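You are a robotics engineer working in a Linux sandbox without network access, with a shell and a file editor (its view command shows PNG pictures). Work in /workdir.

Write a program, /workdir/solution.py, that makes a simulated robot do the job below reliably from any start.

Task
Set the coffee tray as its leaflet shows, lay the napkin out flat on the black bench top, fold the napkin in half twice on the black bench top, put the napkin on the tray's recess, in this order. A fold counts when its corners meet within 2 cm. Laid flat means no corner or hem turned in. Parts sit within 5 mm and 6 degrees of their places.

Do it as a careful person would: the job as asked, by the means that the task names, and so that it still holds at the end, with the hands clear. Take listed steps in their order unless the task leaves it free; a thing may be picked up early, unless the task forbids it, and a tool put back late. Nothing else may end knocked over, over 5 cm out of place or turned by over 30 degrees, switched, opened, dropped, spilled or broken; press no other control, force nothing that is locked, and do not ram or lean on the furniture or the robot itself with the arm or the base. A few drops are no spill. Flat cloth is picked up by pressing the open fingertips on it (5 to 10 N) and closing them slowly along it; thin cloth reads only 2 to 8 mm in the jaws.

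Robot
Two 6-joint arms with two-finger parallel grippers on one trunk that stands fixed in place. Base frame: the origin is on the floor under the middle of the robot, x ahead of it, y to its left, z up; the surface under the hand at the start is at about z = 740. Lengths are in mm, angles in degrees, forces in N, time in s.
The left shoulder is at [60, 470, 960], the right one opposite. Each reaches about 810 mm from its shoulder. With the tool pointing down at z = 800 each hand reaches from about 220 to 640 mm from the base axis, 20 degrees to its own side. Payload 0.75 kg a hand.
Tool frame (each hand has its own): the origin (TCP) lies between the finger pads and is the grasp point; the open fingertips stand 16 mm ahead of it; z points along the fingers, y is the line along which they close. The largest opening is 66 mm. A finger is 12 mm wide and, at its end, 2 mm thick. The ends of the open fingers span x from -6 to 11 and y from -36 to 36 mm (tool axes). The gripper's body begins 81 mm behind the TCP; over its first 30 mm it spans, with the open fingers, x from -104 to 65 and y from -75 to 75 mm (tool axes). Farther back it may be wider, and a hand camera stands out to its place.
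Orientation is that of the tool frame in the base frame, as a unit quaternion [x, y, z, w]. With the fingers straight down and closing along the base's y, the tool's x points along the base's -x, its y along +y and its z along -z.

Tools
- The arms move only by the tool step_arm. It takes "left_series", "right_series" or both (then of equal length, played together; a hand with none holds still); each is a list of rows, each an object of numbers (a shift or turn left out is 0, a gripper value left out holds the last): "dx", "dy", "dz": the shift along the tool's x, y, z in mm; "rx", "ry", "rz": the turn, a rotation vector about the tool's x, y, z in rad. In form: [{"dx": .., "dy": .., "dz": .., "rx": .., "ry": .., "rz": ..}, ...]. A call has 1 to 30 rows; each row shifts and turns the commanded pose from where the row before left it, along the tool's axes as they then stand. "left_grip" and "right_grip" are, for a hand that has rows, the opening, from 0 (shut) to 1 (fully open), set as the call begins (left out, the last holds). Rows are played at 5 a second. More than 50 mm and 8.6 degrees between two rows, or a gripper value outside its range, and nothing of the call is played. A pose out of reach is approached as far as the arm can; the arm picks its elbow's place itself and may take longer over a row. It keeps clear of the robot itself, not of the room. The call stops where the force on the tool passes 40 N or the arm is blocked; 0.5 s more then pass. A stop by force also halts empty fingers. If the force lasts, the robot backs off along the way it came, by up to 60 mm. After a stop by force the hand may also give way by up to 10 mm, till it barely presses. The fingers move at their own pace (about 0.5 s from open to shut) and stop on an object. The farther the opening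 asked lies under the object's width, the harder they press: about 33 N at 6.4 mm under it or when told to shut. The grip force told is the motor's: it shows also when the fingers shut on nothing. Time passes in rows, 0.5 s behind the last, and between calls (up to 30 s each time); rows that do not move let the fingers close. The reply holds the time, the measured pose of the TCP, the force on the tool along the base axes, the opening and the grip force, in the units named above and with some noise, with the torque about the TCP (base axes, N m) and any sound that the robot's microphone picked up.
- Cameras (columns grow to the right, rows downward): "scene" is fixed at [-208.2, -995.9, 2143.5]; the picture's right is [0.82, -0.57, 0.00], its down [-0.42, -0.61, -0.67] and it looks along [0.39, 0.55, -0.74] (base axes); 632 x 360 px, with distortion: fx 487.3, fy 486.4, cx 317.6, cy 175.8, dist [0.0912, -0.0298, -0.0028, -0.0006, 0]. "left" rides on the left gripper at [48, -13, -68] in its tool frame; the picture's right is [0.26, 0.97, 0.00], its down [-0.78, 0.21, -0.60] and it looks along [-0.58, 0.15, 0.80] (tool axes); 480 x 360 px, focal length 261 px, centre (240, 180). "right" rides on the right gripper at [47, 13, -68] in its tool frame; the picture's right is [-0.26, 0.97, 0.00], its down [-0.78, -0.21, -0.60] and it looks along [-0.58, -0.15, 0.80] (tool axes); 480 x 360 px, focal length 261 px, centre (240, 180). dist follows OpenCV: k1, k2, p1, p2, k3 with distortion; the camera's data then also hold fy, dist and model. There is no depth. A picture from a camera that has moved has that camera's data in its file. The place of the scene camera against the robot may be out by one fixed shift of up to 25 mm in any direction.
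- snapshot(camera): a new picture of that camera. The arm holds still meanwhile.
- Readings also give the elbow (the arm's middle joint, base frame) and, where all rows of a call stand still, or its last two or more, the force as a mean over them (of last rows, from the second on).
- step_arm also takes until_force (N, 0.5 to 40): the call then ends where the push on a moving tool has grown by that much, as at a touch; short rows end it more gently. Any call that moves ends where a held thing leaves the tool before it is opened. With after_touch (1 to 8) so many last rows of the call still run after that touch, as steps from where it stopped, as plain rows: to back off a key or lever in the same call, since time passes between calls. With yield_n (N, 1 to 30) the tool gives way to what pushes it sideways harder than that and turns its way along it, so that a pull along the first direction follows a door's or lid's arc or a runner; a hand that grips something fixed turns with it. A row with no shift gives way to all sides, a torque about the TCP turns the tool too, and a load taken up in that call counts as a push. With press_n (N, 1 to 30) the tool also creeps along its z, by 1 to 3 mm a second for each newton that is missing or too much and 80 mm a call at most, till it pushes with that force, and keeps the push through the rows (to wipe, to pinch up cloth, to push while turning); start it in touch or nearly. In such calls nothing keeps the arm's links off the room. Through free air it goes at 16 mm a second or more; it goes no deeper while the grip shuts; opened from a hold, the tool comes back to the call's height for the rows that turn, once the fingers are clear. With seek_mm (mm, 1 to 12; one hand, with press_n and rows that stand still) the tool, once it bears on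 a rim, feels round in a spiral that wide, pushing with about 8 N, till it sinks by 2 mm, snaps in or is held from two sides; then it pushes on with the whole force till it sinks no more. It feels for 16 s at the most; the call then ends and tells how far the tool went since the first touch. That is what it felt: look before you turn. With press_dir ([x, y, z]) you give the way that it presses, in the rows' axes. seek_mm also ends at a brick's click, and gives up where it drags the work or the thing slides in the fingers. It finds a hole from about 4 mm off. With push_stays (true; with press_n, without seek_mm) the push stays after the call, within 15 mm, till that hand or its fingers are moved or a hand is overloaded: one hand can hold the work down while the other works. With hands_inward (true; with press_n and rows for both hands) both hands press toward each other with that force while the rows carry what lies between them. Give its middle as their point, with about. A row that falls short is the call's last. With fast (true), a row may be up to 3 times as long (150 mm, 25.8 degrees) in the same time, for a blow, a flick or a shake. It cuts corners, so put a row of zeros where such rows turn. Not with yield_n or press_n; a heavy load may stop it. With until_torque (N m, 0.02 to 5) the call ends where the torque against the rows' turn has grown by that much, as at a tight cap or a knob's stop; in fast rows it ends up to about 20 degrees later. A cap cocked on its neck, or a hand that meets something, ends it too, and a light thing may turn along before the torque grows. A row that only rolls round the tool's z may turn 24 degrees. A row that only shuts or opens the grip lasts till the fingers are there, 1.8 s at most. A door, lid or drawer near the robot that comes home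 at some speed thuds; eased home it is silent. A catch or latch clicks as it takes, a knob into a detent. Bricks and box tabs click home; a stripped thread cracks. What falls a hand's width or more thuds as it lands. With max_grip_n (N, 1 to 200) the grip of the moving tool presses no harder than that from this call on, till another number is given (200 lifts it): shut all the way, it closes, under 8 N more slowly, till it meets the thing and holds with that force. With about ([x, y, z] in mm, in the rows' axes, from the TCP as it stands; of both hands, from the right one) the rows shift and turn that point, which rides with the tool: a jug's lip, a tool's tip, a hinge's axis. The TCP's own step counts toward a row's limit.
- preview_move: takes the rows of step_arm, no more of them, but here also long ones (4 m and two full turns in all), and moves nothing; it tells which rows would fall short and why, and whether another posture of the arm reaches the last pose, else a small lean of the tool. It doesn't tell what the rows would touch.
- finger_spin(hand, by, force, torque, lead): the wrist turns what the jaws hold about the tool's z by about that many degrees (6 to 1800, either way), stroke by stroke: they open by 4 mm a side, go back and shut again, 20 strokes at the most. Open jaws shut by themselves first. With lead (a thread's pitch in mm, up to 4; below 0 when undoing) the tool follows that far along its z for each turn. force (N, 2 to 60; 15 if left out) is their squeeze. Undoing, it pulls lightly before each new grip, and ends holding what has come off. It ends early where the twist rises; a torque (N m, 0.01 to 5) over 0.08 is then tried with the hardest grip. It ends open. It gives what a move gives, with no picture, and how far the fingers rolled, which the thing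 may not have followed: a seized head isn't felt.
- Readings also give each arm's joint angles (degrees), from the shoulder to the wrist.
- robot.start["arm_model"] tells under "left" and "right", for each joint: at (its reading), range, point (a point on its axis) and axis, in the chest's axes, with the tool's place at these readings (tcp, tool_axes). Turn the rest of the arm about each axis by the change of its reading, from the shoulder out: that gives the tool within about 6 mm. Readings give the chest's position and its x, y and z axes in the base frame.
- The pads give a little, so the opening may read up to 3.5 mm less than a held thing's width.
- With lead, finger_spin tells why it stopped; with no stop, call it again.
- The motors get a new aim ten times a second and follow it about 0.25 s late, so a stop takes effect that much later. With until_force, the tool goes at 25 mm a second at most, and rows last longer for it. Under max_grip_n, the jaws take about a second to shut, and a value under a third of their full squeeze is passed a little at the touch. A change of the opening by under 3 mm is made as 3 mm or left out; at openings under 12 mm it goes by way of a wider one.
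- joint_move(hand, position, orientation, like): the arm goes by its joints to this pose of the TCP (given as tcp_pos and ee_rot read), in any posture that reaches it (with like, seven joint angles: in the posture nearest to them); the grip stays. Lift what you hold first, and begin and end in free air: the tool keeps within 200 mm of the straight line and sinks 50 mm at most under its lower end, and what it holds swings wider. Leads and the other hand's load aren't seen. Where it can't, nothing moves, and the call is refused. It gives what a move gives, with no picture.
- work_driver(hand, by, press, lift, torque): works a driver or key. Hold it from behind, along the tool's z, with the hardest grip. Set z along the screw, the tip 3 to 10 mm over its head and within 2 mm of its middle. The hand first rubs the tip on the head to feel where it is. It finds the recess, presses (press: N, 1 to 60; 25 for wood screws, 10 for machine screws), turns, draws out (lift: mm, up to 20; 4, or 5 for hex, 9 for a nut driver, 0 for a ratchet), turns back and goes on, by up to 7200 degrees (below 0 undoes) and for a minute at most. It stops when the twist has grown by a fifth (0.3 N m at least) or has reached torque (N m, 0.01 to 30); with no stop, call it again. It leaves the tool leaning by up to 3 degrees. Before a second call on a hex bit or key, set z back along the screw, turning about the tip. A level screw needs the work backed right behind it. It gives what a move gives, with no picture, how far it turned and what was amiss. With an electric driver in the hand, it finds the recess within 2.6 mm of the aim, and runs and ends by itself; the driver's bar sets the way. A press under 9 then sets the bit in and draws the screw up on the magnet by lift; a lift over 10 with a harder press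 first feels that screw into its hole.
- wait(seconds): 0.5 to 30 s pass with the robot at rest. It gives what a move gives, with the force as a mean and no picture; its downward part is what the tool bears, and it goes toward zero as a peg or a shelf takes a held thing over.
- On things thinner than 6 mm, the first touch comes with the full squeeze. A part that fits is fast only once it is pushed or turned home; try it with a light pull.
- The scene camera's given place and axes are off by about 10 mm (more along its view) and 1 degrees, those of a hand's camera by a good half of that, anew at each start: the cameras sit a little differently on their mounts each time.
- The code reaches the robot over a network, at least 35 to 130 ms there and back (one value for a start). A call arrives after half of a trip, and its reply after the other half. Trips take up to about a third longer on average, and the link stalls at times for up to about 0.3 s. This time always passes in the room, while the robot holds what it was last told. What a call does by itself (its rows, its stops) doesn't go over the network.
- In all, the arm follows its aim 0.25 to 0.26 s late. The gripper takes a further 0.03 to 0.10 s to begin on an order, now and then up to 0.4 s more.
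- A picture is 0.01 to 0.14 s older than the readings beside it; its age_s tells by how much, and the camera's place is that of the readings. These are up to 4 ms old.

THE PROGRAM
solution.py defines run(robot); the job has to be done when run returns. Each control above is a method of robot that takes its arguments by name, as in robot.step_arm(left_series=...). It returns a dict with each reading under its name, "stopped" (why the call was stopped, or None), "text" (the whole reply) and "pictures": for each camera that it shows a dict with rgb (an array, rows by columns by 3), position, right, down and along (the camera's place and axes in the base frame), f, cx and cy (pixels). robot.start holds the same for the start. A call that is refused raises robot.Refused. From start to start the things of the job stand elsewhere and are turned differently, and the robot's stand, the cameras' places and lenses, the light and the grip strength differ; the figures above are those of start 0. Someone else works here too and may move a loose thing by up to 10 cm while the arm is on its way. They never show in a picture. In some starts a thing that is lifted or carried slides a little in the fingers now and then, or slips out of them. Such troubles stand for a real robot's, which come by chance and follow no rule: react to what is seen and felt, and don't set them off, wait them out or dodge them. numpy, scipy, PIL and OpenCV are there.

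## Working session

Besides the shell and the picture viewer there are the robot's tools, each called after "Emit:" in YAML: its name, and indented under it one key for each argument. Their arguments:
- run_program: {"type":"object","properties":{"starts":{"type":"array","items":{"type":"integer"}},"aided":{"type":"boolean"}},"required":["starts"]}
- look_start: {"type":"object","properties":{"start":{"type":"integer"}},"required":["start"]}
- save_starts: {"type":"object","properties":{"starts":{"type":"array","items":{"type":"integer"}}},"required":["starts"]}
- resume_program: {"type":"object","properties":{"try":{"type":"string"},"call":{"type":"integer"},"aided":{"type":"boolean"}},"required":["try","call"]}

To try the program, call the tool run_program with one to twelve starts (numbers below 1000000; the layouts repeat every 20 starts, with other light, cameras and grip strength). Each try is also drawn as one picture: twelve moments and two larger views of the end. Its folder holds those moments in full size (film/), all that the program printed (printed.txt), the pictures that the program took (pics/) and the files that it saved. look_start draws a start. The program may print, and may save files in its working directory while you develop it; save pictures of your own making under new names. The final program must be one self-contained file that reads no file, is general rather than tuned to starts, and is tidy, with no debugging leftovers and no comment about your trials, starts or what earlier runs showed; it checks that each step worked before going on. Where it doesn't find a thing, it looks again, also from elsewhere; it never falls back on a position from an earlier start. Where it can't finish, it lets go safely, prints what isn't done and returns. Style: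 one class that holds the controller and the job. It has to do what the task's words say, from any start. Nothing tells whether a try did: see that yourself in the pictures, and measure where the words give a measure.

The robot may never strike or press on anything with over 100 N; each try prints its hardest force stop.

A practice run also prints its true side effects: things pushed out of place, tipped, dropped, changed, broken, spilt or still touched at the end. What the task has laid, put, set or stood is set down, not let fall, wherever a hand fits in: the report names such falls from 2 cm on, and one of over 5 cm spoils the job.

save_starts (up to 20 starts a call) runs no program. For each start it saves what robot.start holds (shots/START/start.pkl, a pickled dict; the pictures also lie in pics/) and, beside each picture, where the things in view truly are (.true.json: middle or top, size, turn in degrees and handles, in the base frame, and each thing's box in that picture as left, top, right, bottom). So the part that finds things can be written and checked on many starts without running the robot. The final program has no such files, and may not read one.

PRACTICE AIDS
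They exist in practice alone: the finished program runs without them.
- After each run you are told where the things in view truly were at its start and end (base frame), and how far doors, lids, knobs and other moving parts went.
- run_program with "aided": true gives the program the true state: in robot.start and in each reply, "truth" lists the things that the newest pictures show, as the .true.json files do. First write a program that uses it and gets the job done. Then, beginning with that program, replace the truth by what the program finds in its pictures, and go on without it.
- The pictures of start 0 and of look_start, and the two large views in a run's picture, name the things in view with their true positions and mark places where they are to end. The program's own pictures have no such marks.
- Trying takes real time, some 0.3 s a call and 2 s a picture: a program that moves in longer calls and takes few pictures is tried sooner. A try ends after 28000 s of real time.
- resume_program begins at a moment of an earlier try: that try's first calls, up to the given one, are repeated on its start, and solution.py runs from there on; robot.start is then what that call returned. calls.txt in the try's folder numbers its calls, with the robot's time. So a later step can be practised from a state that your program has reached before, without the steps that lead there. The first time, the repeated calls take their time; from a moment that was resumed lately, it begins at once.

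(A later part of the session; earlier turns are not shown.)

```bash
cd /workdir; for s in 15 17 19 13 3 5 7 9; do echo "=== $s"; grep -E "SET|faults|flat[0-9]|SHAPE|LAYERS|RESULT|MIDLINE|present|STOPPED|kite" runs/114_start$s/log.txt | cut -c1-130 | sed 's/^ *[0-9.]* //' ; done
```

```text
=== 15
#236 SET
#241 kite [77. 72.]
#309 faults 0.94 [0.2 0.1 0.4 0.4] [283. 293. 279. 279.] [0. 0. 0. 0.] [409. 393.]
#321 faults 0.97 [0.3 0.2 0.6 0.5] [288. 294. 286. 285.] [0. 0. 0. 0.] [413. 401.]
#321 CHECKPOINT flat321 call 321
#321 present [-47.  -2.   0.] -10 0.97 [[213.0, 53.0], [185.0, 286.0]]
#334 MIDLINE [[154.0, 58.0], [154.0, 288.0]]
#359 SHAPE [149. 305.] [ 1. 10.  6.  3.] fill 0.954 turn 1 true [5, 9, 292, 294, 297, 289]
#387 SHAPE [159. 149.] [ 6. 10.  4.  4.] fill 0.920 turn -2 true [6, 9, 27, 30, 7, 28]
#421 LAYERS 2.70 3.10 true [7, 9, 11, 14, 9, 8]
#432 SHAPE [ 63. 161.] [10. 10.  3. 20.] fill 0.632 turn -8 true [7, 8, 13, 14, 4, 15]
#441 kite [136. -91.]
#485 STOPPED stopped in row 5 (left hand): the held thing left the tool; the commanded pose is now the measured one []
#500 kite [214. 110.]
#554 STOPPED stopped in row 4 (right hand): the held thing left the tool; the commanded pose is now the measured one []
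#606 RESULT budget
=== 17
#250 SET
#255 kite [160. 213.]
#304 STOPPED stopped in row 14 (left hand): the held thing left the tool; the commanded pose is now the measured one []
#319 kite [230.  87.]
#385 faults 0.79 [0.3 0.5 2.5 0.6] [277. 259. 206. 266.] [1. 0. 4. 0.] [354. 355.]
#385 kite [61. 78.]
#465 faults 0.89 [0.6 0.3 0.9 0.9] [269. 291. 276. 277.] [1. 2. 1. 0.] [407. 380.]
#479 faults 0.93 [0.6 0.6 1.  0.2] [271. 288. 284. 287.] [1. 0. 1. 1.] [408. 391.]
#492 faults 0.95 [0.5 0.4 0.9 0.2] [287. 293. 279. 281.] [0. 0. 3. 3.] [408. 399.]
#492 CHECKPOINT flat492 call 492
#492 present [-20. -11.   0.] -5 0.95 [[175.0, 65.0], [169.0, 293.0]]
#504 MIDLINE [[151.0, 60.0], [161.0, 285.0]]
#528 SHAPE [148. 311.] [15. 25.  7. 13.] fill 0.900 turn -1 true [14, 17, 290, 294, 304, 280]
#532 kite [150. 273.]
#595 faults 0.85 [1.6 0.3 0.9 0.5] [265. 292. 258. 278.] [5. 0. 0. 8.] [405. 367.]
#608 faults 0.85 [1.7 0.4 0.7 1.1] [271. 288. 246. 283.] [ 1.  0.  0. 10.] [404. 364.]
#620 faults 0.89 [0.6 0.2 0.9 1.3] [288. 292. 255. 269.] [0. 0. 0. 8.] [410. 368.]
#634 faults 0.86 [0.4 0.2 0.8 2.5] [264. 286. 247. 285.] [0. 0. 1. 0.] [394. 372.]
#634 RESULT budget
=== 19
#269 SET
#274 kite [145. 110.]
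#341 faults 0.90 [0.9 0.6 0.5 1.5] [285. 285. 250. 271.] [0. 0. 0. 0.] [408. 360.]
#353 faults 0.95 [0.6 0.5 0.5 1.6] [290. 286. 256. 282.] [0. 1. 0. 0.] [415. 371.]
#365 faults 0.95 [0.6 0.6 0.5 1. ] [287. 284. 256. 292.] [0. 0. 0. 0.] [414. 375.]
#377 faults 0.95 [0.4 0.5 0.5 1.2] [292. 286. 258. 274.] [0. 2. 0. 0.] [408. 375.]
#377 kite [339.  80.]
#387 kite [105.  37.]
#452 faults 0.82 [1.1 1.3 0.7 0.7] [245. 297. 242. 269.] [ 1.  0.  0. 30.] [393. 352.]
#465 faults 0.87 [0.1 2.  0.6 0.2] [224. 290. 279. 269.] [ 0.  0.  0. 14.] [392. 358.]
#476 faults 0.95 [0.2 1.  0.6 0.3] [252. 302. 281. 278.] [2. 0. 0. 8.] [411. 375.]
#492 faults 0.97 [0.2 2.  0.7 0.3] [252. 290. 292. 289.] [0. 0. 0. 2.] [412. 381.]
#492 kite [ 27. 309.]
#561 kite [ 48. 305.]
#659 RESULT budget
=== 13
#7 kite [245. 228.]
#72 kite [193.  39.]
#81 kite [227. 265.]
#124 STOPPED stopped in row 5 (left hand): the held thing left the tool; the commanded pose is now the measured one []
#139 kite [81. 89.]
#206 kite [217. 264.]
#268 kite [180.  22.]
#310 STOPPED stopped in row 10 (left hand): the force on the tool passed its limit at 40 N (the readings are from after the
#330 kite [ 26. 252.]
#402 kite [79. 42.]
#430 STOPPED stopped in row 3 (left hand): the held thing left the tool; the commanded pose is now the measured one []
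#468 RESULT budget
=== 3
#7 kite [194. 223.]
#92 faults 0.91 [0.7 0.4 0.5 1.1] [288. 285. 276. 273.] [ 0.  1. 11.  5.] [407. 385.]
#109 faults 0.97 [0.4 0.4 2.5 0.2] [290. 282. 289. 291.] [0. 1. 0. 1.] [413. 401.]
#120 faults 0.96 [0.4 0.4 2.5 0.4] [294. 279. 289. 287.] [0. 3. 0. 3.] [417. 396.]
#131 faults 0.98 [0.4 0.3 0.4 0.2] [295. 288. 291. 289.] [0. 1. 0. 2.] [417. 406.]
#131 CHECKPOINT flat131 call 131
#132 MIDLINE [[179.0, 76.0], [157.0, 308.0]]
#157 SHAPE [151. 305.] [ 5. 11.  6.  2.] fill 0.952 turn -1 true [6, 15, 288, 296, 301, 283]
#183 SHAPE [158. 152.] [12.  3.  5.  5.] fill 0.896 turn -3 true [13, 17, 21, 28, 14, 21]
#202 LAYERS short 1.60 true [11, 16, 18, 20, 9, 19]
#208 kite [154. 368.]
#275 kite [243. 232.]
#349 faults 0.89 [0.7 1.2 1.3 0.3] [268. 269. 291. 288.] [ 0. 14.  4.  5.] [409. 379.]
#364 faults 0.91 [0.5 0.9 1.1 0.2] [276. 275. 272. 289.] [0. 2. 0. 4.] [398. 388.]
#376 faults 0.91 [0.5 0.9 1.3 0.2] [274. 271. 297. 288.] [ 0. 15.  0.  4.] [415. 382.]
#393 faults 0.94 [0.5 0.9 0.6 0.2] [273. 275. 296. 293.] [0. 7. 0. 4.] [415. 388.]
#408 faults 0.93 [0.5 0.9 0.7 0.2] [279. 276. 297. 290.] [ 0. 16.  0.  4.] [416. 391.]
#419 faults 0.94 [0.5 0.9 0.5 0.2] [277. 276. 295. 293.] [0. 8. 0. 4.] [417. 389.]
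#419 kite [109. 296.]
#489 RESULT budget
=== 5
#7 kite [190. 193.]
#76 faults 0.83 [1.3 2.5 1.8 0.8] [247. 278. 265. 280.] [1. 0. 8. 7.] [399. 357.]
#91 faults 0.93 [0.4 2.5 1.3 0.5] [272. 280. 290. 284.] [ 0.  0.  8. 12.] [410. 386.]
#91 kite [107. 300.]
#159 faults 0.89 [0.8 0.4 1.3 0.3] [280. 270. 275. 259.] [ 0.  0. 18.  0.] [356. 409.]
#170 faults 0.95 [2.  0.7 1.  0.4] [296. 294. 269. 273.] [ 0.  1. 28.  0.] [386. 413.]
#181 faults 0.97 [1.9 0.7 1.4 0.4] [295. 274. 293. 275.] [0. 7. 7. 0.] [392. 413.]
#192 faults 0.99 [1.9 0.5 1.6 0.4] [295. 270. 298. 274.] [0. 7. 0. 0.] [393. 412.]
#204 faults 1.00 [2.  0.7 1.8 0.4] [295. 273. 303. 271.] [0. 8. 0. 0.] [394. 414.]
#204 kite [317. 320.]
#279 faults 0.86 [1.4 0.3 0.5 0.2] [282. 267. 276. 262.] [ 0.  1. 21.  2.] [363. 405.]
#290 faults 0.94 [2.5 0.4 1.2 0.2] [289. 280. 279. 264.] [0. 0. 5. 0.] [377. 409.]
#301 faults 0.97 [1.9 0.4 2.5 0.1] [290. 282. 289. 266.] [0. 2. 0. 3.] [390. 408.]
#314 faults 0.97 [2.  0.2 1.1 0.1] [288. 261. 304. 266.] [0. 5. 0. 2.] [391. 402.]
#326 faults 0.97 [1.6 1.1 1.  0.2] [292. 267. 300. 270.] [0. 5. 0. 3.] [391. 409.]
#326 kite [307. 307.]
#392 kite [ 61. 303.]
#455 faults 0.85 [0.4 0.6 1.5 2.7] [256. 298. 267. 244.] [0. 0. 0. 0.] [405. 344.]
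#470 faults 0.90 [0.3 0.5 1.  1.9] [257. 304. 274. 263.] [2. 4. 0. 0.] [409. 366.]
#483 faults 0.91 [0.3 0.4 1.3 2.3] [268. 299. 276. 263.] [1. 2. 0. 0.] [409. 372.]
#483 RESULT budget
=== 7
#7 kite [202.  76.]
#77 faults 0.86 [0.9 0.4 0.4 0.5] [242. 287. 266. 275.] [11.  0.  4.  0.] [408. 348.]
#88 faults 0.97 [0.4 0.3 0.4 0.8] [291. 291. 278. 284.] [0. 0. 1. 0.] [416. 392.]
#101 faults 0.98 [0.3 0.3 0.3 0.2] [290. 289. 292. 294.] [0. 0. 3. 0.] [417. 408.]
#101 CHECKPOINT flat101 call 101
#102 MIDLINE [[180.0, 90.0], [155.0, 323.0]]
#127 SHAPE [148. 309.] [ 5. 10.  3.  5.] fill 0.949 turn -1 true [5, 12, 291, 298, 301, 288]
#154 SHAPE [158. 151.] [ 6. 11.  8.  3.] fill 0.916 turn -2 true [12, 12, 13, 15, 4, 16]
#188 LAYERS 2.60 2.90 true [8, 10, 10, 13, 9, 9]
#188 LAYERS short 2.60 true [8, 10, 10, 13, 9, 9]
#194 kite [ 55. 301.]
#263 kite [269.  83.]
#333 faults 0.84 [1.6 1.1 0.1 0.5] [236. 292. 282. 275.] [12.  0.  0.  4.] [399. 367.]
#345 faults 0.91 [0.2 0.3 0.4 0.4] [252. 297. 286. 283.] [3. 5. 0. 0.] [407. 383.]
#359 faults 0.92 [0.2 0.6 0.1 0.3] [252. 295. 294. 287.] [2. 3. 0. 2.] [409. 388.]
#374 faults 0.87 [0.5 1.9 0.4 0.3] [227. 290. 291. 271.] [12.  2.  0.  0.] [390. 372.]
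#374 kite [116. 255.]
#438 faults 0.94 [0.3 0.3 0.6 0.3] [286. 289. 282. 282.] [0. 0. 2. 1.] [403. 402.]
#452 faults 0.97 [0.3 0.2 0.7 2.5] [290. 287. 288. 291.] [0. 0. 0. 0.] [406. 411.]
#466 faults 0.96 [0.2 0.2 0.7 2.5] [290. 287. 292. 278.] [0. 0. 0. 2.] [407. 404.]
#478 faults 0.98 [0.1 0.1 0.5 2.5] [295. 291. 290. 297.] [0. 0. 4. 2.] [414. 417.]
#491 faults 0.97 [0.2 0.2 0.6 2.5] [294. 292. 290. 296.] [1. 1. 4. 1.] [409. 419.]
#505 faults 0.99 [0.1 0.2 0.4 2.5] [294. 295. 293. 294.] [1. 1. 1. 1.] [415. 417.]
#505 RESULT budget
=== 9
#7 kite [122.  89.]
#16 kite [124.  70.]
#84 kite [54. 70.]
#159 faults 0.79 [0.7 1.7 2.5 0.5] [257. 242. 230. 274.] [0. 0. 0. 4.] [336. 371.]
#171 faults 0.81 [0.4 1.6 2.2 0.4] [258. 251. 235. 281.] [0. 0. 0. 1.] [350. 374.]
#171 kite [100. 118.]
#237 faults 0.89 [1.4 2.6 0.6 0.2] [261. 248. 285. 276.] [0. 0. 0. 2.] [385. 371.]
#248 faults 0.92 [1.7 1.8 0.5 0.2] [283. 246. 289. 265.] [0. 0. 3. 1.] [394. 373.]
#248 kite [102. 270.]
#317 kite [ 54. 299.]
#389 kite [270. 250.]
#456 faults 0.85 [1.  2.5 0.8 2.7] [241. 249. 273. 267.] [0. 0. 2. 0.] [390. 335.]
#467 faults 0.91 [2.5 2.5 0.5 3.1] [273. 246. 279. 262.] [0. 0. 0. 0.] [402. 346.]
#467 RESULT budget
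```

```bash
cd /workdir; cat dev/cyc.py; cat dev/m.py; cat dev/f.sh
```

```text
"cyc.py RUN : for every flatten cycle the survey before, the holds map and the survey after"
import sys,glob,re,cv2,numpy as np
rows=[]
for d in sorted([d for a in sys.argv[1:] for d in glob.glob('/workdir/runs/%s*'%a)],key=lambda d:int(d.split('start')[1])):
    M=sorted(glob.glob(d+'/map_*'),key=lambda m:(int(re.search(r'map_(\d+)',m)[1]),'holds' in m)); txt=open(d+'/log.txt').read()
    S=[m for m in M if 'survey' in m]; num=lambda m:int(re.search(r'map_(\d+)',m)[1])
    for h in [m for m in M if 'holds' in m]:
        n=num(h); trio=[[m for m in S if num(m)<n][-1],h]+[m for m in S if num(m)>n][:1]; ims=[]
        for m in trio:
            im=cv2.imread(m); t=re.search(r'#%d TRUTH survey \S+ (\[\[.*?\]\])'%num(m),txt)
            if t:
                for k,c in enumerate(eval(t[1])): cv2.putText(im,str(k),(c[1]+90-5,c[0]+40+5),0,.6,(0,255,255) if c[2]<4 else (255,255,0),2)
            im=cv2.resize(im[10:470,50:510],None,fx=.52,fy=.52,interpolation=cv2.INTER_AREA); cv2.putText(im,d.split('start')[1]+' #%d'%num(m),(2,im.shape[0]-4),0,.4,(0,255,255)); ims.append(im)
        ims+=[0*ims[0]]*(3-len(ims)); rows.append(np.hstack(ims+[np.full((ims[0].shape[0],6,3),255,np.uint8)]))
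rows+=[0*rows[0]]*(-len(rows)%2)
cv2.imwrite('/tmp/m.png',np.vstack([np.hstack(rows[k:k+2]) for k in range(0,len(rows),2)]))
"m.py cols scale RUN pattern : montage of the maps and peeks of a run"
import sys,glob,re,cv2,numpy as np
cols,scale,run,pat=int(sys.argv[1]),float(sys.argv[2]),sys.argv[3],sys.argv[4]
F=[f for d in sorted(glob.glob('/workdir/runs/%s*'%run)) for f in sorted(glob.glob(d+'/map_*')+glob.glob(d+'/peek_*')+glob.glob(d+'/air_*'),key=lambda m:int(re.search(r'_(\d+)_',m.split('/')[-1])[1])) if re.search(pat,f.split('/')[-1])]
ims=[]
for f in F:
    im=cv2.imread(f); im=(im[0:450,40:520] if im.shape[1]<600 else im[0:450,0:480] if im[:,100].mean()>im[:,560].mean() else im[0:450,220:700]) if 'map_' in f else im; c=np.zeros((450 if any('map_' in g for g in F) else 360,480,3),np.uint8)
    if im.shape[1]>480: im=im[:,76:556]
    c[:im.shape[0],:im.shape[1]]=im; c=cv2.resize(c,None,fx=scale,fy=scale,interpolation=cv2.INTER_AREA); cv2.putText(c,f.split('start')[1][:-4].replace('/map','').replace('/peek',''),(2,c.shape[0]-4),0,.4,(0,255,255)); ims.append(c)
ims+=[0*ims[0]]*(-len(ims)%cols)
cv2.imwrite('/tmp/m.png',np.vstack([np.hstack(ims[k:k+cols]) for k in range(0,len(ims),cols)]))
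#!/bin/bash
# f.sh pattern RUN... : terse lines
p=$1; shift
for r in "$@"; do for d in /workdir/runs/${r}_*; do echo "== $(basename $d)"; grep -hE "$p" $d/log.txt | grep -v CHECKPOINT | sed -E 's/^ *[0-9.]+ //;s/, /,/g;s/np.float64//g;s/np.int64//g;s/([1-9][0-9]*\.[0-9])[0-9]*/\1/g;s/(\b0\.[0-9][0-9])[0-9]*/\1/g;s/\.0\b//g;s/tips \[\[[-0-9]+,-3[0-9]+,2[0-9]+\],/L[/' | cut -c1-${W:-150}; done; done
```

```bash
cd /workdir; python3 dev/cyc.py 114_start13 114_start9; cp /tmp/m.png /tmp/m1.png; python3 dev/cyc.py 114_start2 114_start19 ; cp /tmp/m.png /tmp/m2.png;  python3 dev/cyc.py 114_start5 114_start17 114_start15; cp /tmp/m.png /tmp/m3.png; python3 -c "
import cv2
for k in (1,2,3): print(cv2.imread('/tmp/m%d.png'%k).shape)"
```

```text
(1666, 1446, 3)
(1428, 1446, 3)
(1666, 1446, 3)
```

View /tmp/m1.png

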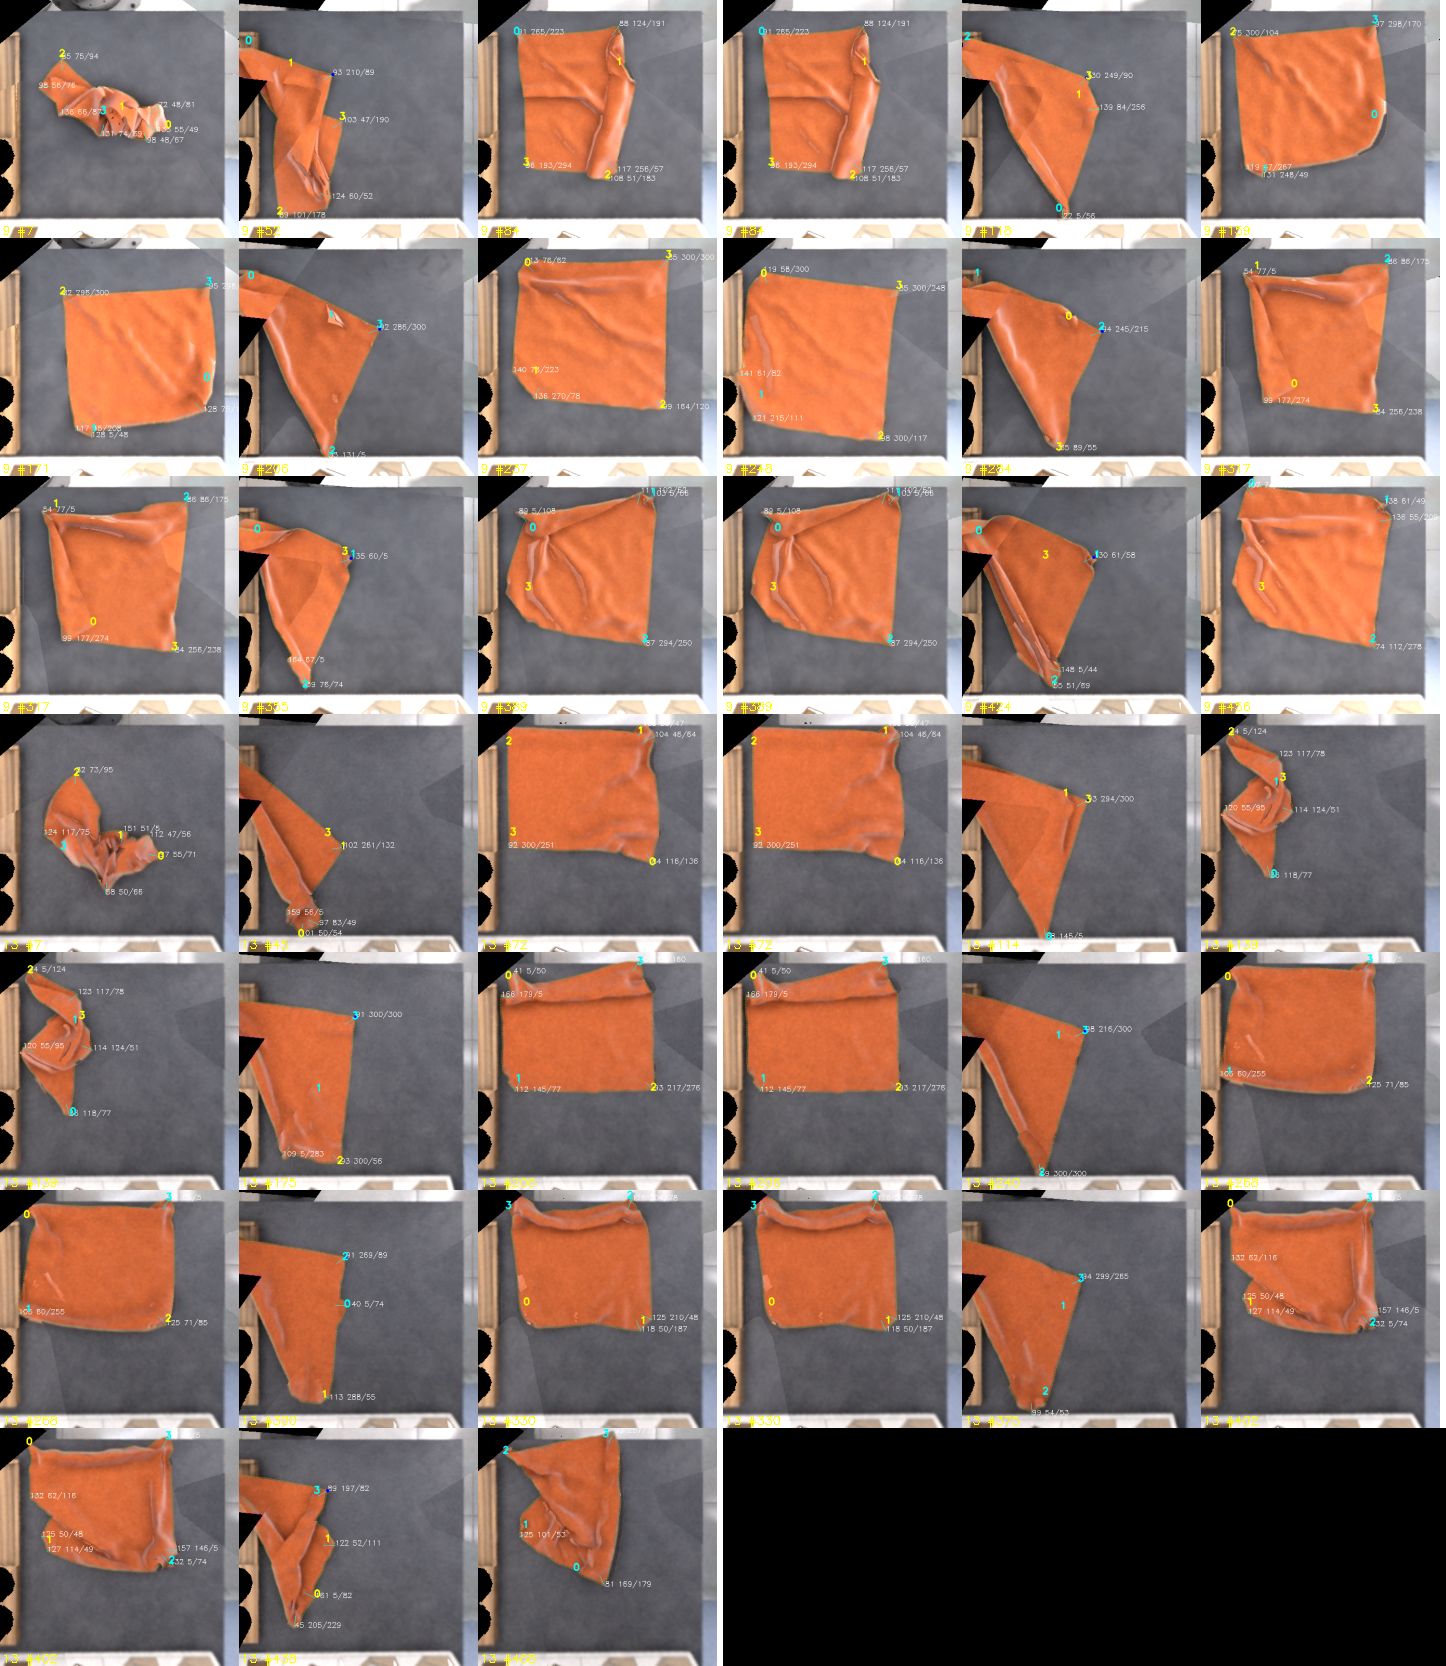

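View /tmp/m2.png

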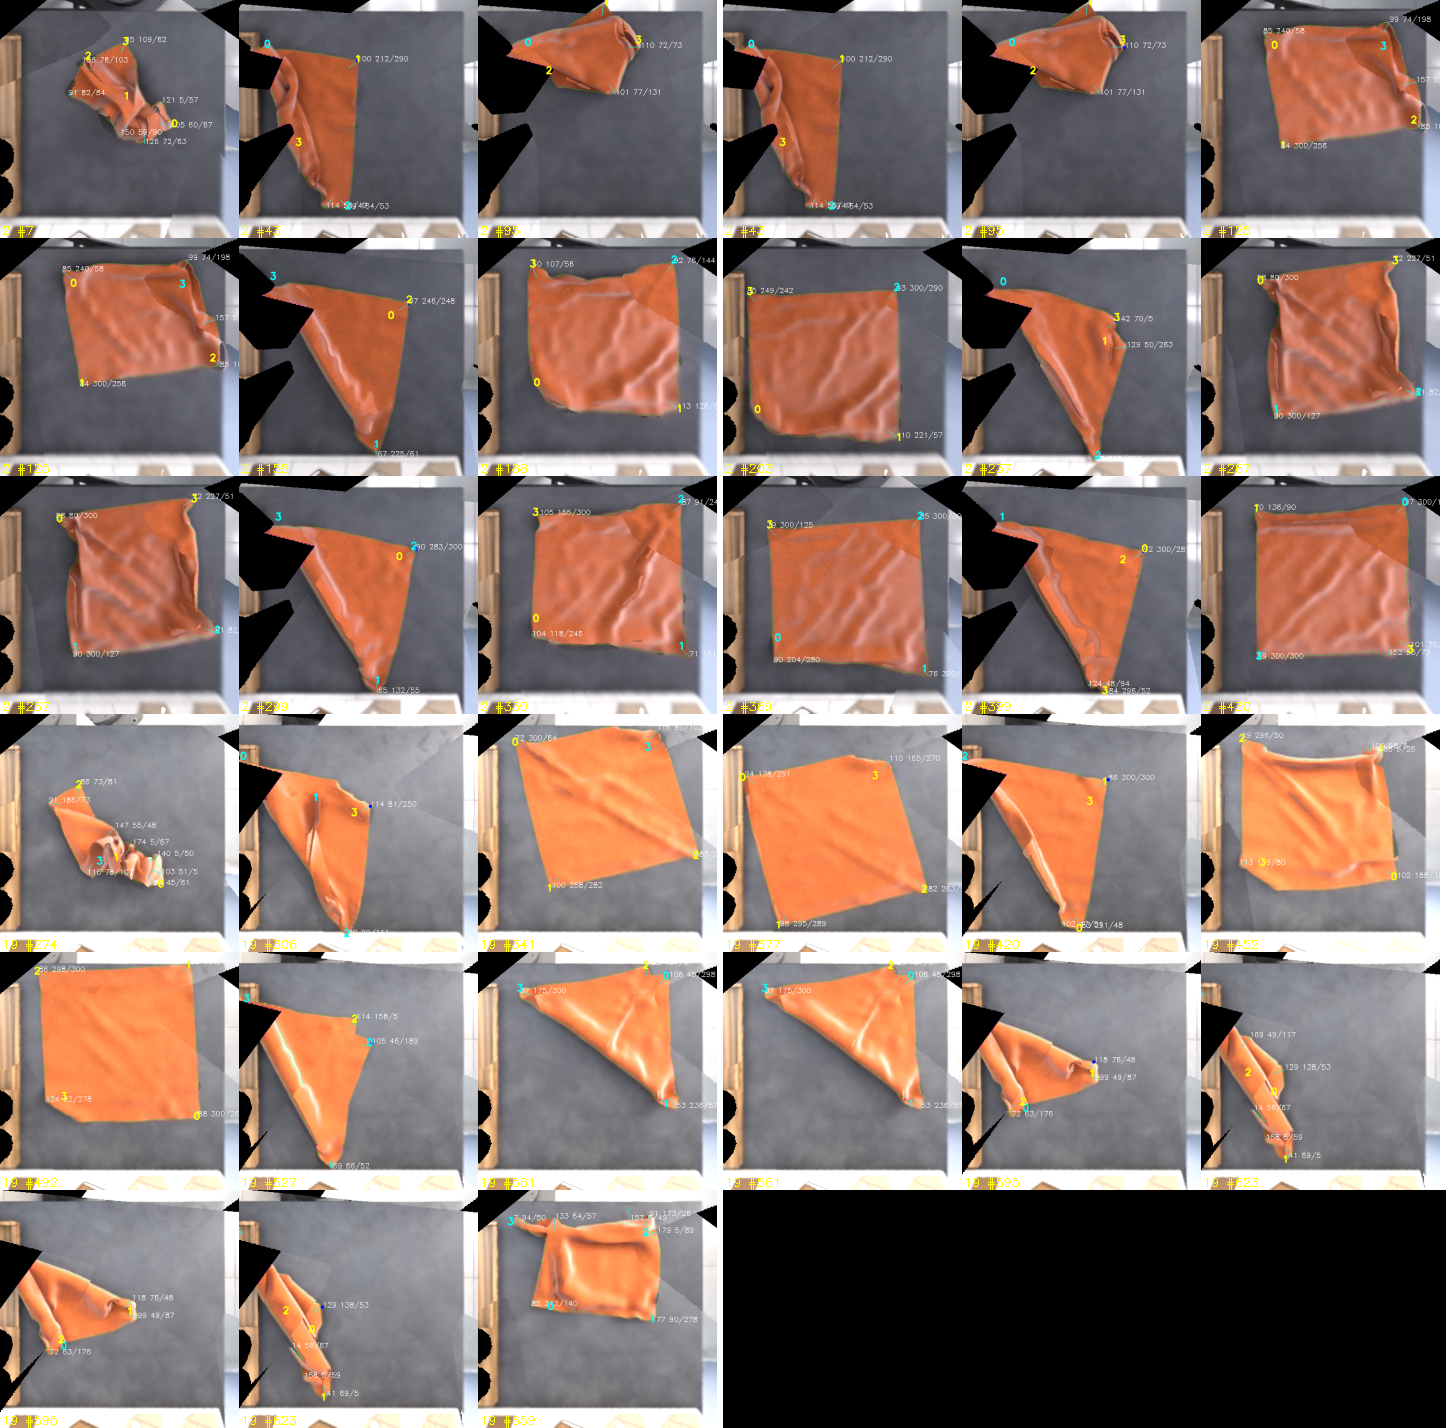

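View /tmp/m3.png

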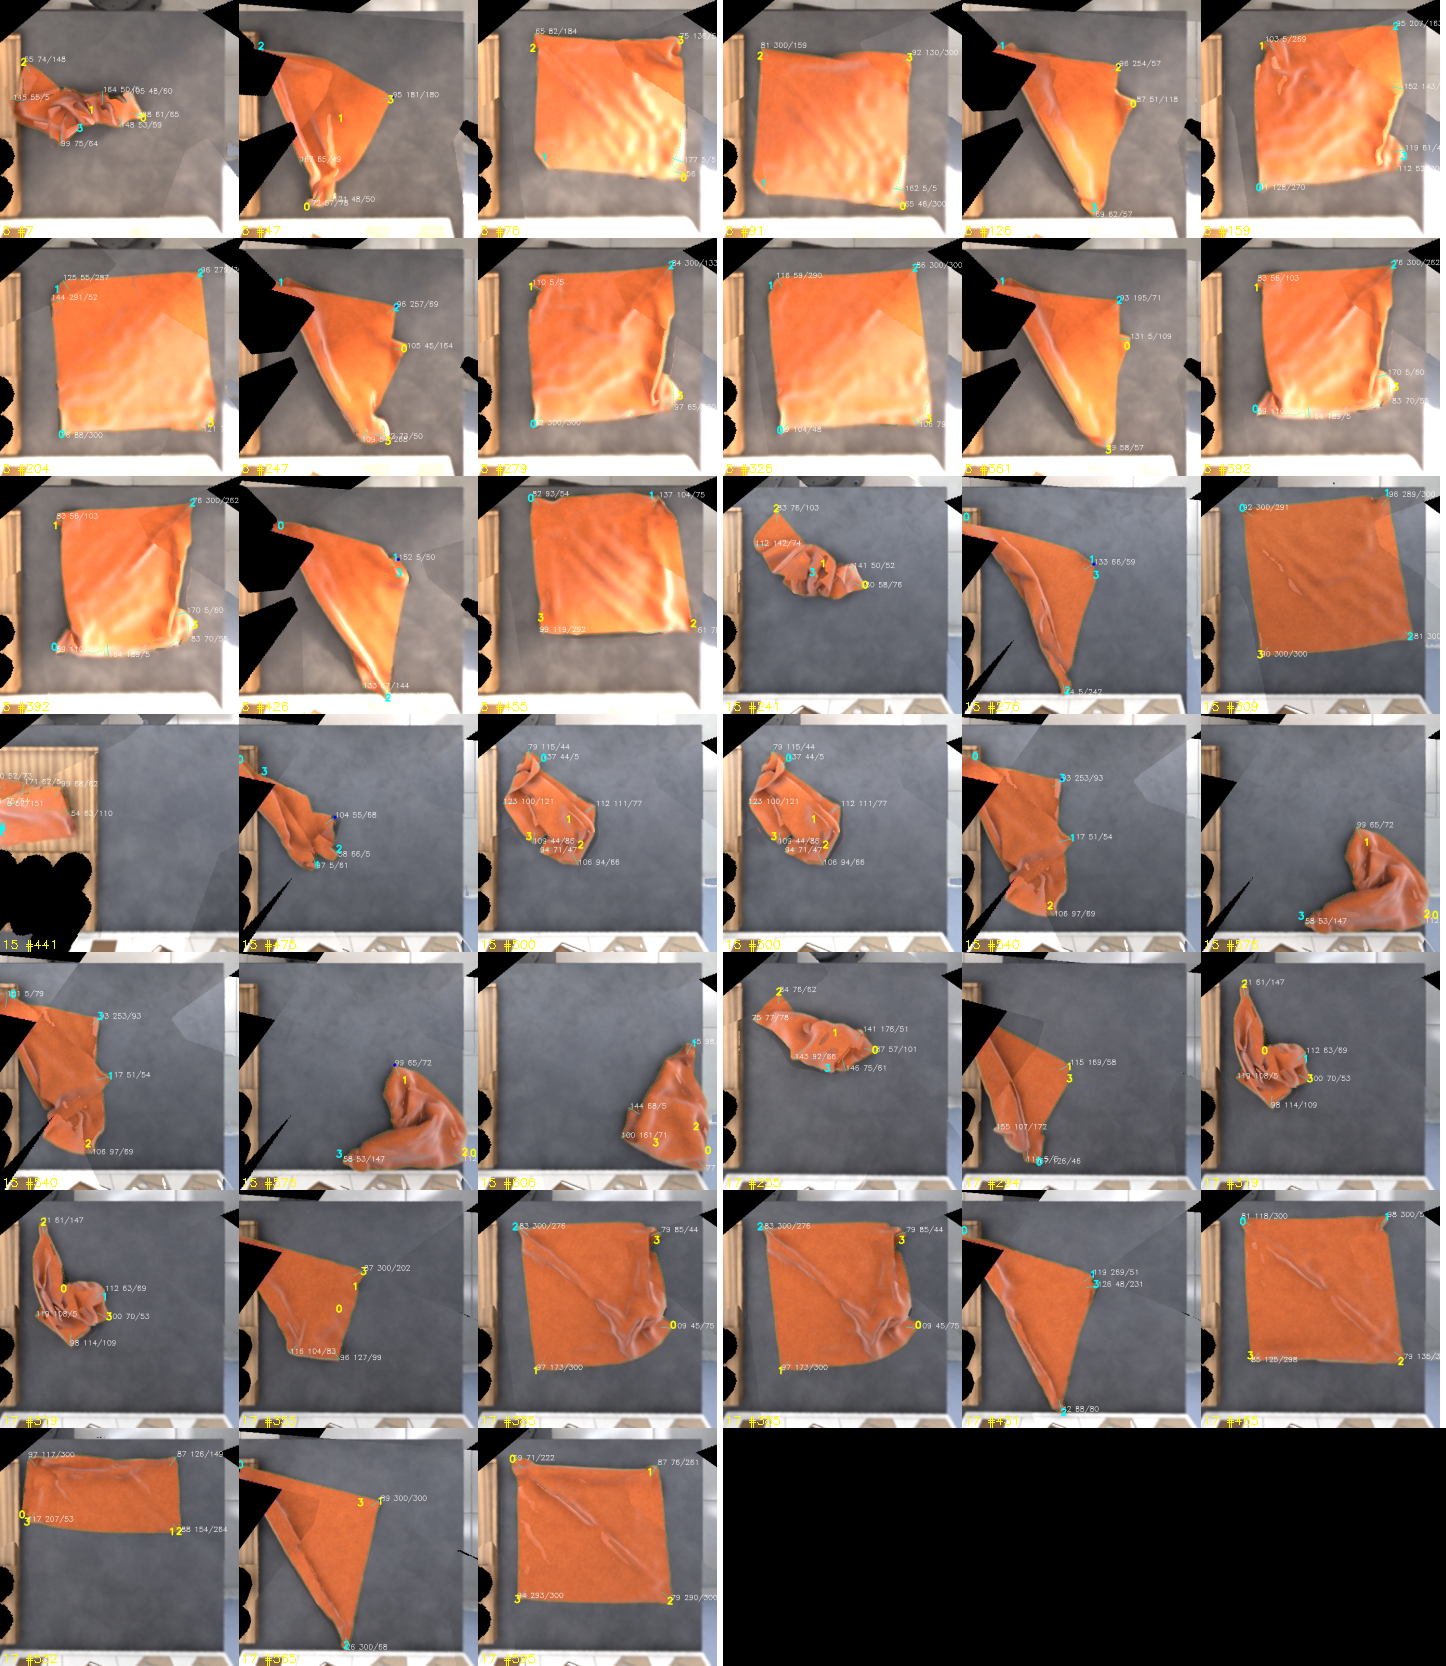

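```bash
cd /workdir; grep -n -A32 "def untuck" dev/src_ctx19a/65_spread.py
```

```text
(no output)
```

```bash
cd /workdir; grep -l "def untuck" -r dev/src_* | tail -3; f=$(grep -l "def untuck" -r dev/src_* | sort | tail -1); grep -A28 "def untuck" $f; grep -il "untuck" runs/*/log.txt | tr '\n' ' '; for e in r1 r2 r3 r4 r5 r6 r7 r8 s1 s2 t1 k1 h1 d1; do echo "--- $e"; head -c 300 exp/$e.py | tail -c 260; done
```

```text
dev/src_ctx17a/65_spread.py
dev/src_ctx18a/65_spread.py
dev/src_ctx18b/65_spread.py
    def untuck(self, frame, k):
        """Lifts a corner from well inside, so that what is turned under it drops, and trails it inward."""
        outward, inward = frame.outward[k], bearing(-frame.outward[k])
        flap = max((frame.corners[k] - frame.tips[k]) @ outward, 0)
        depth = max(flap + 32, 62)
        point, hang = frame.corners[k] - (flap + depth) * outward, depth + max(flap, 20)
        self.log("UNTUCK", k, round(flap)); self.tell("tucked", self.on_bench(0, 0)) #DEV
        if self.pinch("left", point, inward, 38, 7):
            self.carry({"left": [(point + (z * hang + 6) * UP - run * hang * outward, inward)
                                 for run, z in ((0, 0.9), (0, 0.88), (0.2, 0.55), (0.7, 0))]}, step=16, rest=1)
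            self.tell("trailed", self.on_bench(0, 0)) #DEV
        self.put_down(["left"])

    def smooth_out(self, outline):
        """Draws the napkin's corners outward one by one; gives its outline, and whether it lies flat."""
        worked, least, lifted = np.zeros(4), np.inf, None
        while True:
            corners, hems = faults = self.faults(outline)
            least = np.minimum(least, faults)
            edges = self.bench_place(outline.points).min(0)
            if least.max() < 1 and faults.max() < 1.3 and outline.share > 0.945 and edges[0] > -12 and edges[1] > -3:
                return outline, True
            if lifted is None and (least[1].max() > max(4.3 - 0.6 * worked.sum(), 1.2) or worked.sum() > 6):
                return outline, False
            frame = self.frame_of(outline)
            short = np.sqrt(2) * NAPKIN - length(frame.tips - np.roll(frame.tips, 2, 0))
            need = np.minimum(corners, 2.5) + 0.5 * (hems + np.roll(hems, 1)) + short / 18
            k = int(np.argmax(need - 1.2 * worked)) if lifted is None else lifted
            if lifted is None and worked[k] == 1 and worked.sum() > 1:
runs/095_start0/log.txt runs/095_start10/log.txt runs/095_start11/log.txt runs/095_start3/log.txt runs/095_start6/log.txt runs/095_start7/log.txt runs/095_start9/log.txt --- r1
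())
def run(robot):
    robot=Rec(robot); J,e=restore(CoffeeTrayJob,robot,'024_start0','flat',95); x=X(J,robot)
    x.look('a'); C=x.C()
    for X_ in (400,450,350): x.spread(x.W([X_,318,740]),90,roll=2)
    x.look('b'); C=x.C(); c=C.mean(0)
    for k in range--- r2
())
def run(robot):
    robot=Rec(robot); J,e=restore(CoffeeTrayJob,robot,'037_start0','d',193); x=X(J,robot)
    x.look('a'); C=x.C(); a=(C[1]+C[2])/2-[4,0,0]; b=(C[0]+C[3])/2-[4,0,0]; d=unit(b-a)
    x.fold({'right':a+25*d,'left':b-30*d},bearing(d),J.on_benc--- r3
())
def run(robot):
    robot=Rec(robot); J,e=restore(CoffeeTrayJob,robot,'024_start0','flat',95); x=X(J,robot)
    x.look('a'); C=x.C(); A=C[2]+50*direction(45); J.park('left')
    x.anchor('right',A)
    for rnd in range(2):
        for ang in (45,58,32,72,1--- r4
())
def run(robot):
    robot=Rec(robot); J,e=restore(CoffeeTrayJob,robot,'024_start0','two',80); x=X(J,robot)
    J.friction={h:np.zeros((2,6)) for h in SIDE} if not hasattr(J,'friction') else J.friction
    l,r=J.tip('left'),J.tip('right'); line=unit(at_heig--- r5
())
def run(robot):
    robot=Rec(robot); J,e=restore(CoffeeTrayJob,robot,'024_start0','flat',95); x=X(J,robot)
    J.park('right'); C=x.C()
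    x.plough(C[1]+[-15,15,0],-45,0,50,gap=0,turn_=90)
    x.look('a')
    for t in (0.5,0.2,0.8):
        C=x.C(); a=C[--- r6
())
def run(robot):
    robot=Rec(robot); J,e=restore(CoffeeTrayJob,robot,'041_start0','d',230); x=X(J,robot)
    C=x.C(); x.plough(C[2]+0.45*(C[1]-C[2])+[0,15,0],-90,0,82); J.tell('moved'); x.look('a'); J.mark('a'); J.park('left')
    for inside in (23,10):
 --- r7
())
def run(robot):
    robot=Rec(robot); J,e=restore(CoffeeTrayJob,robot,'043_start0','held',259); x=X(J,robot)
    H={'right':45,'left':-45}; sp=232
    x.path([x.two(u,z,sp) for u,z in((70,60),(50,200),(-5,305))],H); x.uv('hang')
    x.path([x.two(u,z,sp) f--- r8
())
def run(robot):
    robot=Rec(robot); J,e=restore(CoffeeTrayJob,robot,'042_start0','a',240); x=X(J,robot)
    J.park('left'); sp=x.mid_grab(); J.mark('held')
    x.go([(175,60),(185,175)],sp,least=10); x.uv('hang'); J.peek('h','left')
    x.go([(215,175),(--- s1
())
def run(robot):
    robot=Rec(robot); J,e=restore(CoffeeTrayJob,robot,'024_start0','flat',95); x=X(J,robot); B=J.on_bench
    J.tell('t0')
    for i in range(2): J.note(robot.wait(seconds=30)); J.tell('wait')
    x.look('wait'); C=x.C()
    # drag away fro--- s2
())
def run(robot):
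    robot=Rec(robot); J,e=restore(CoffeeTrayJob,robot,'024_start0','flat',95); x=X(J,robot); B=J.on_bench
    C=x.C()
    for p,hd,tilt,d in ((C[0]+[-40,-25,10],-90,25,150),(C[0]+[-130,-25,10],-80,30,150),(C[3]+[0,0,10],-90,20,150),(C[0]+[---- t1
())
def run(robot):
    V=variant(); robot=Rec(robot); J,e=restore(CoffeeTrayJob,robot,'070_start7','f2',264); x=X(J,robot); J.log('VARIANT',V)
    d,gap,press,w,hz=map(float,V[:5])
    J.park('left'); o=J.outline_near('right',J.on_bench(120,110),330); S=J.squ--- k1
())
def run(robot):
    robot=Rec(robot); J,e=restore(CoffeeTrayJob,robot,'048_start4','cal',42); x=X(J,robot)
    o=J.survey_napkin(); K=J.napkin_corners(o)
    J.take_corner('left',max([k for k in K if k.angle<130],key=lambda k:k.tip[1]-0.3*J.corner_flaw(k))--- h1
())
def run(robot):
    robot=Rec(robot); J,e=restore(CoffeeTrayJob,robot,'075_start9','two81',81); x=X(J,robot)
    sp=246
    go=lambda st,sp=246:J.hoist(sp,[(u,55+123,z,90) for u,z in st],-35.0)
    go([(60,325)]); J.peek('a'); x.uv('a')
    robot.wait(seco--- d1
())
def run(robot):
    v=variant(); print(v)
    J=resumed(robot,[('095_start3','c94'),('095_start10','c172'),('095_start11','c171')])
    k=int(v[0])
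    def state(tag,views=()):
        o=J.survey_napkin() if tag=='start' else None
        C=np.array(J.trut
```

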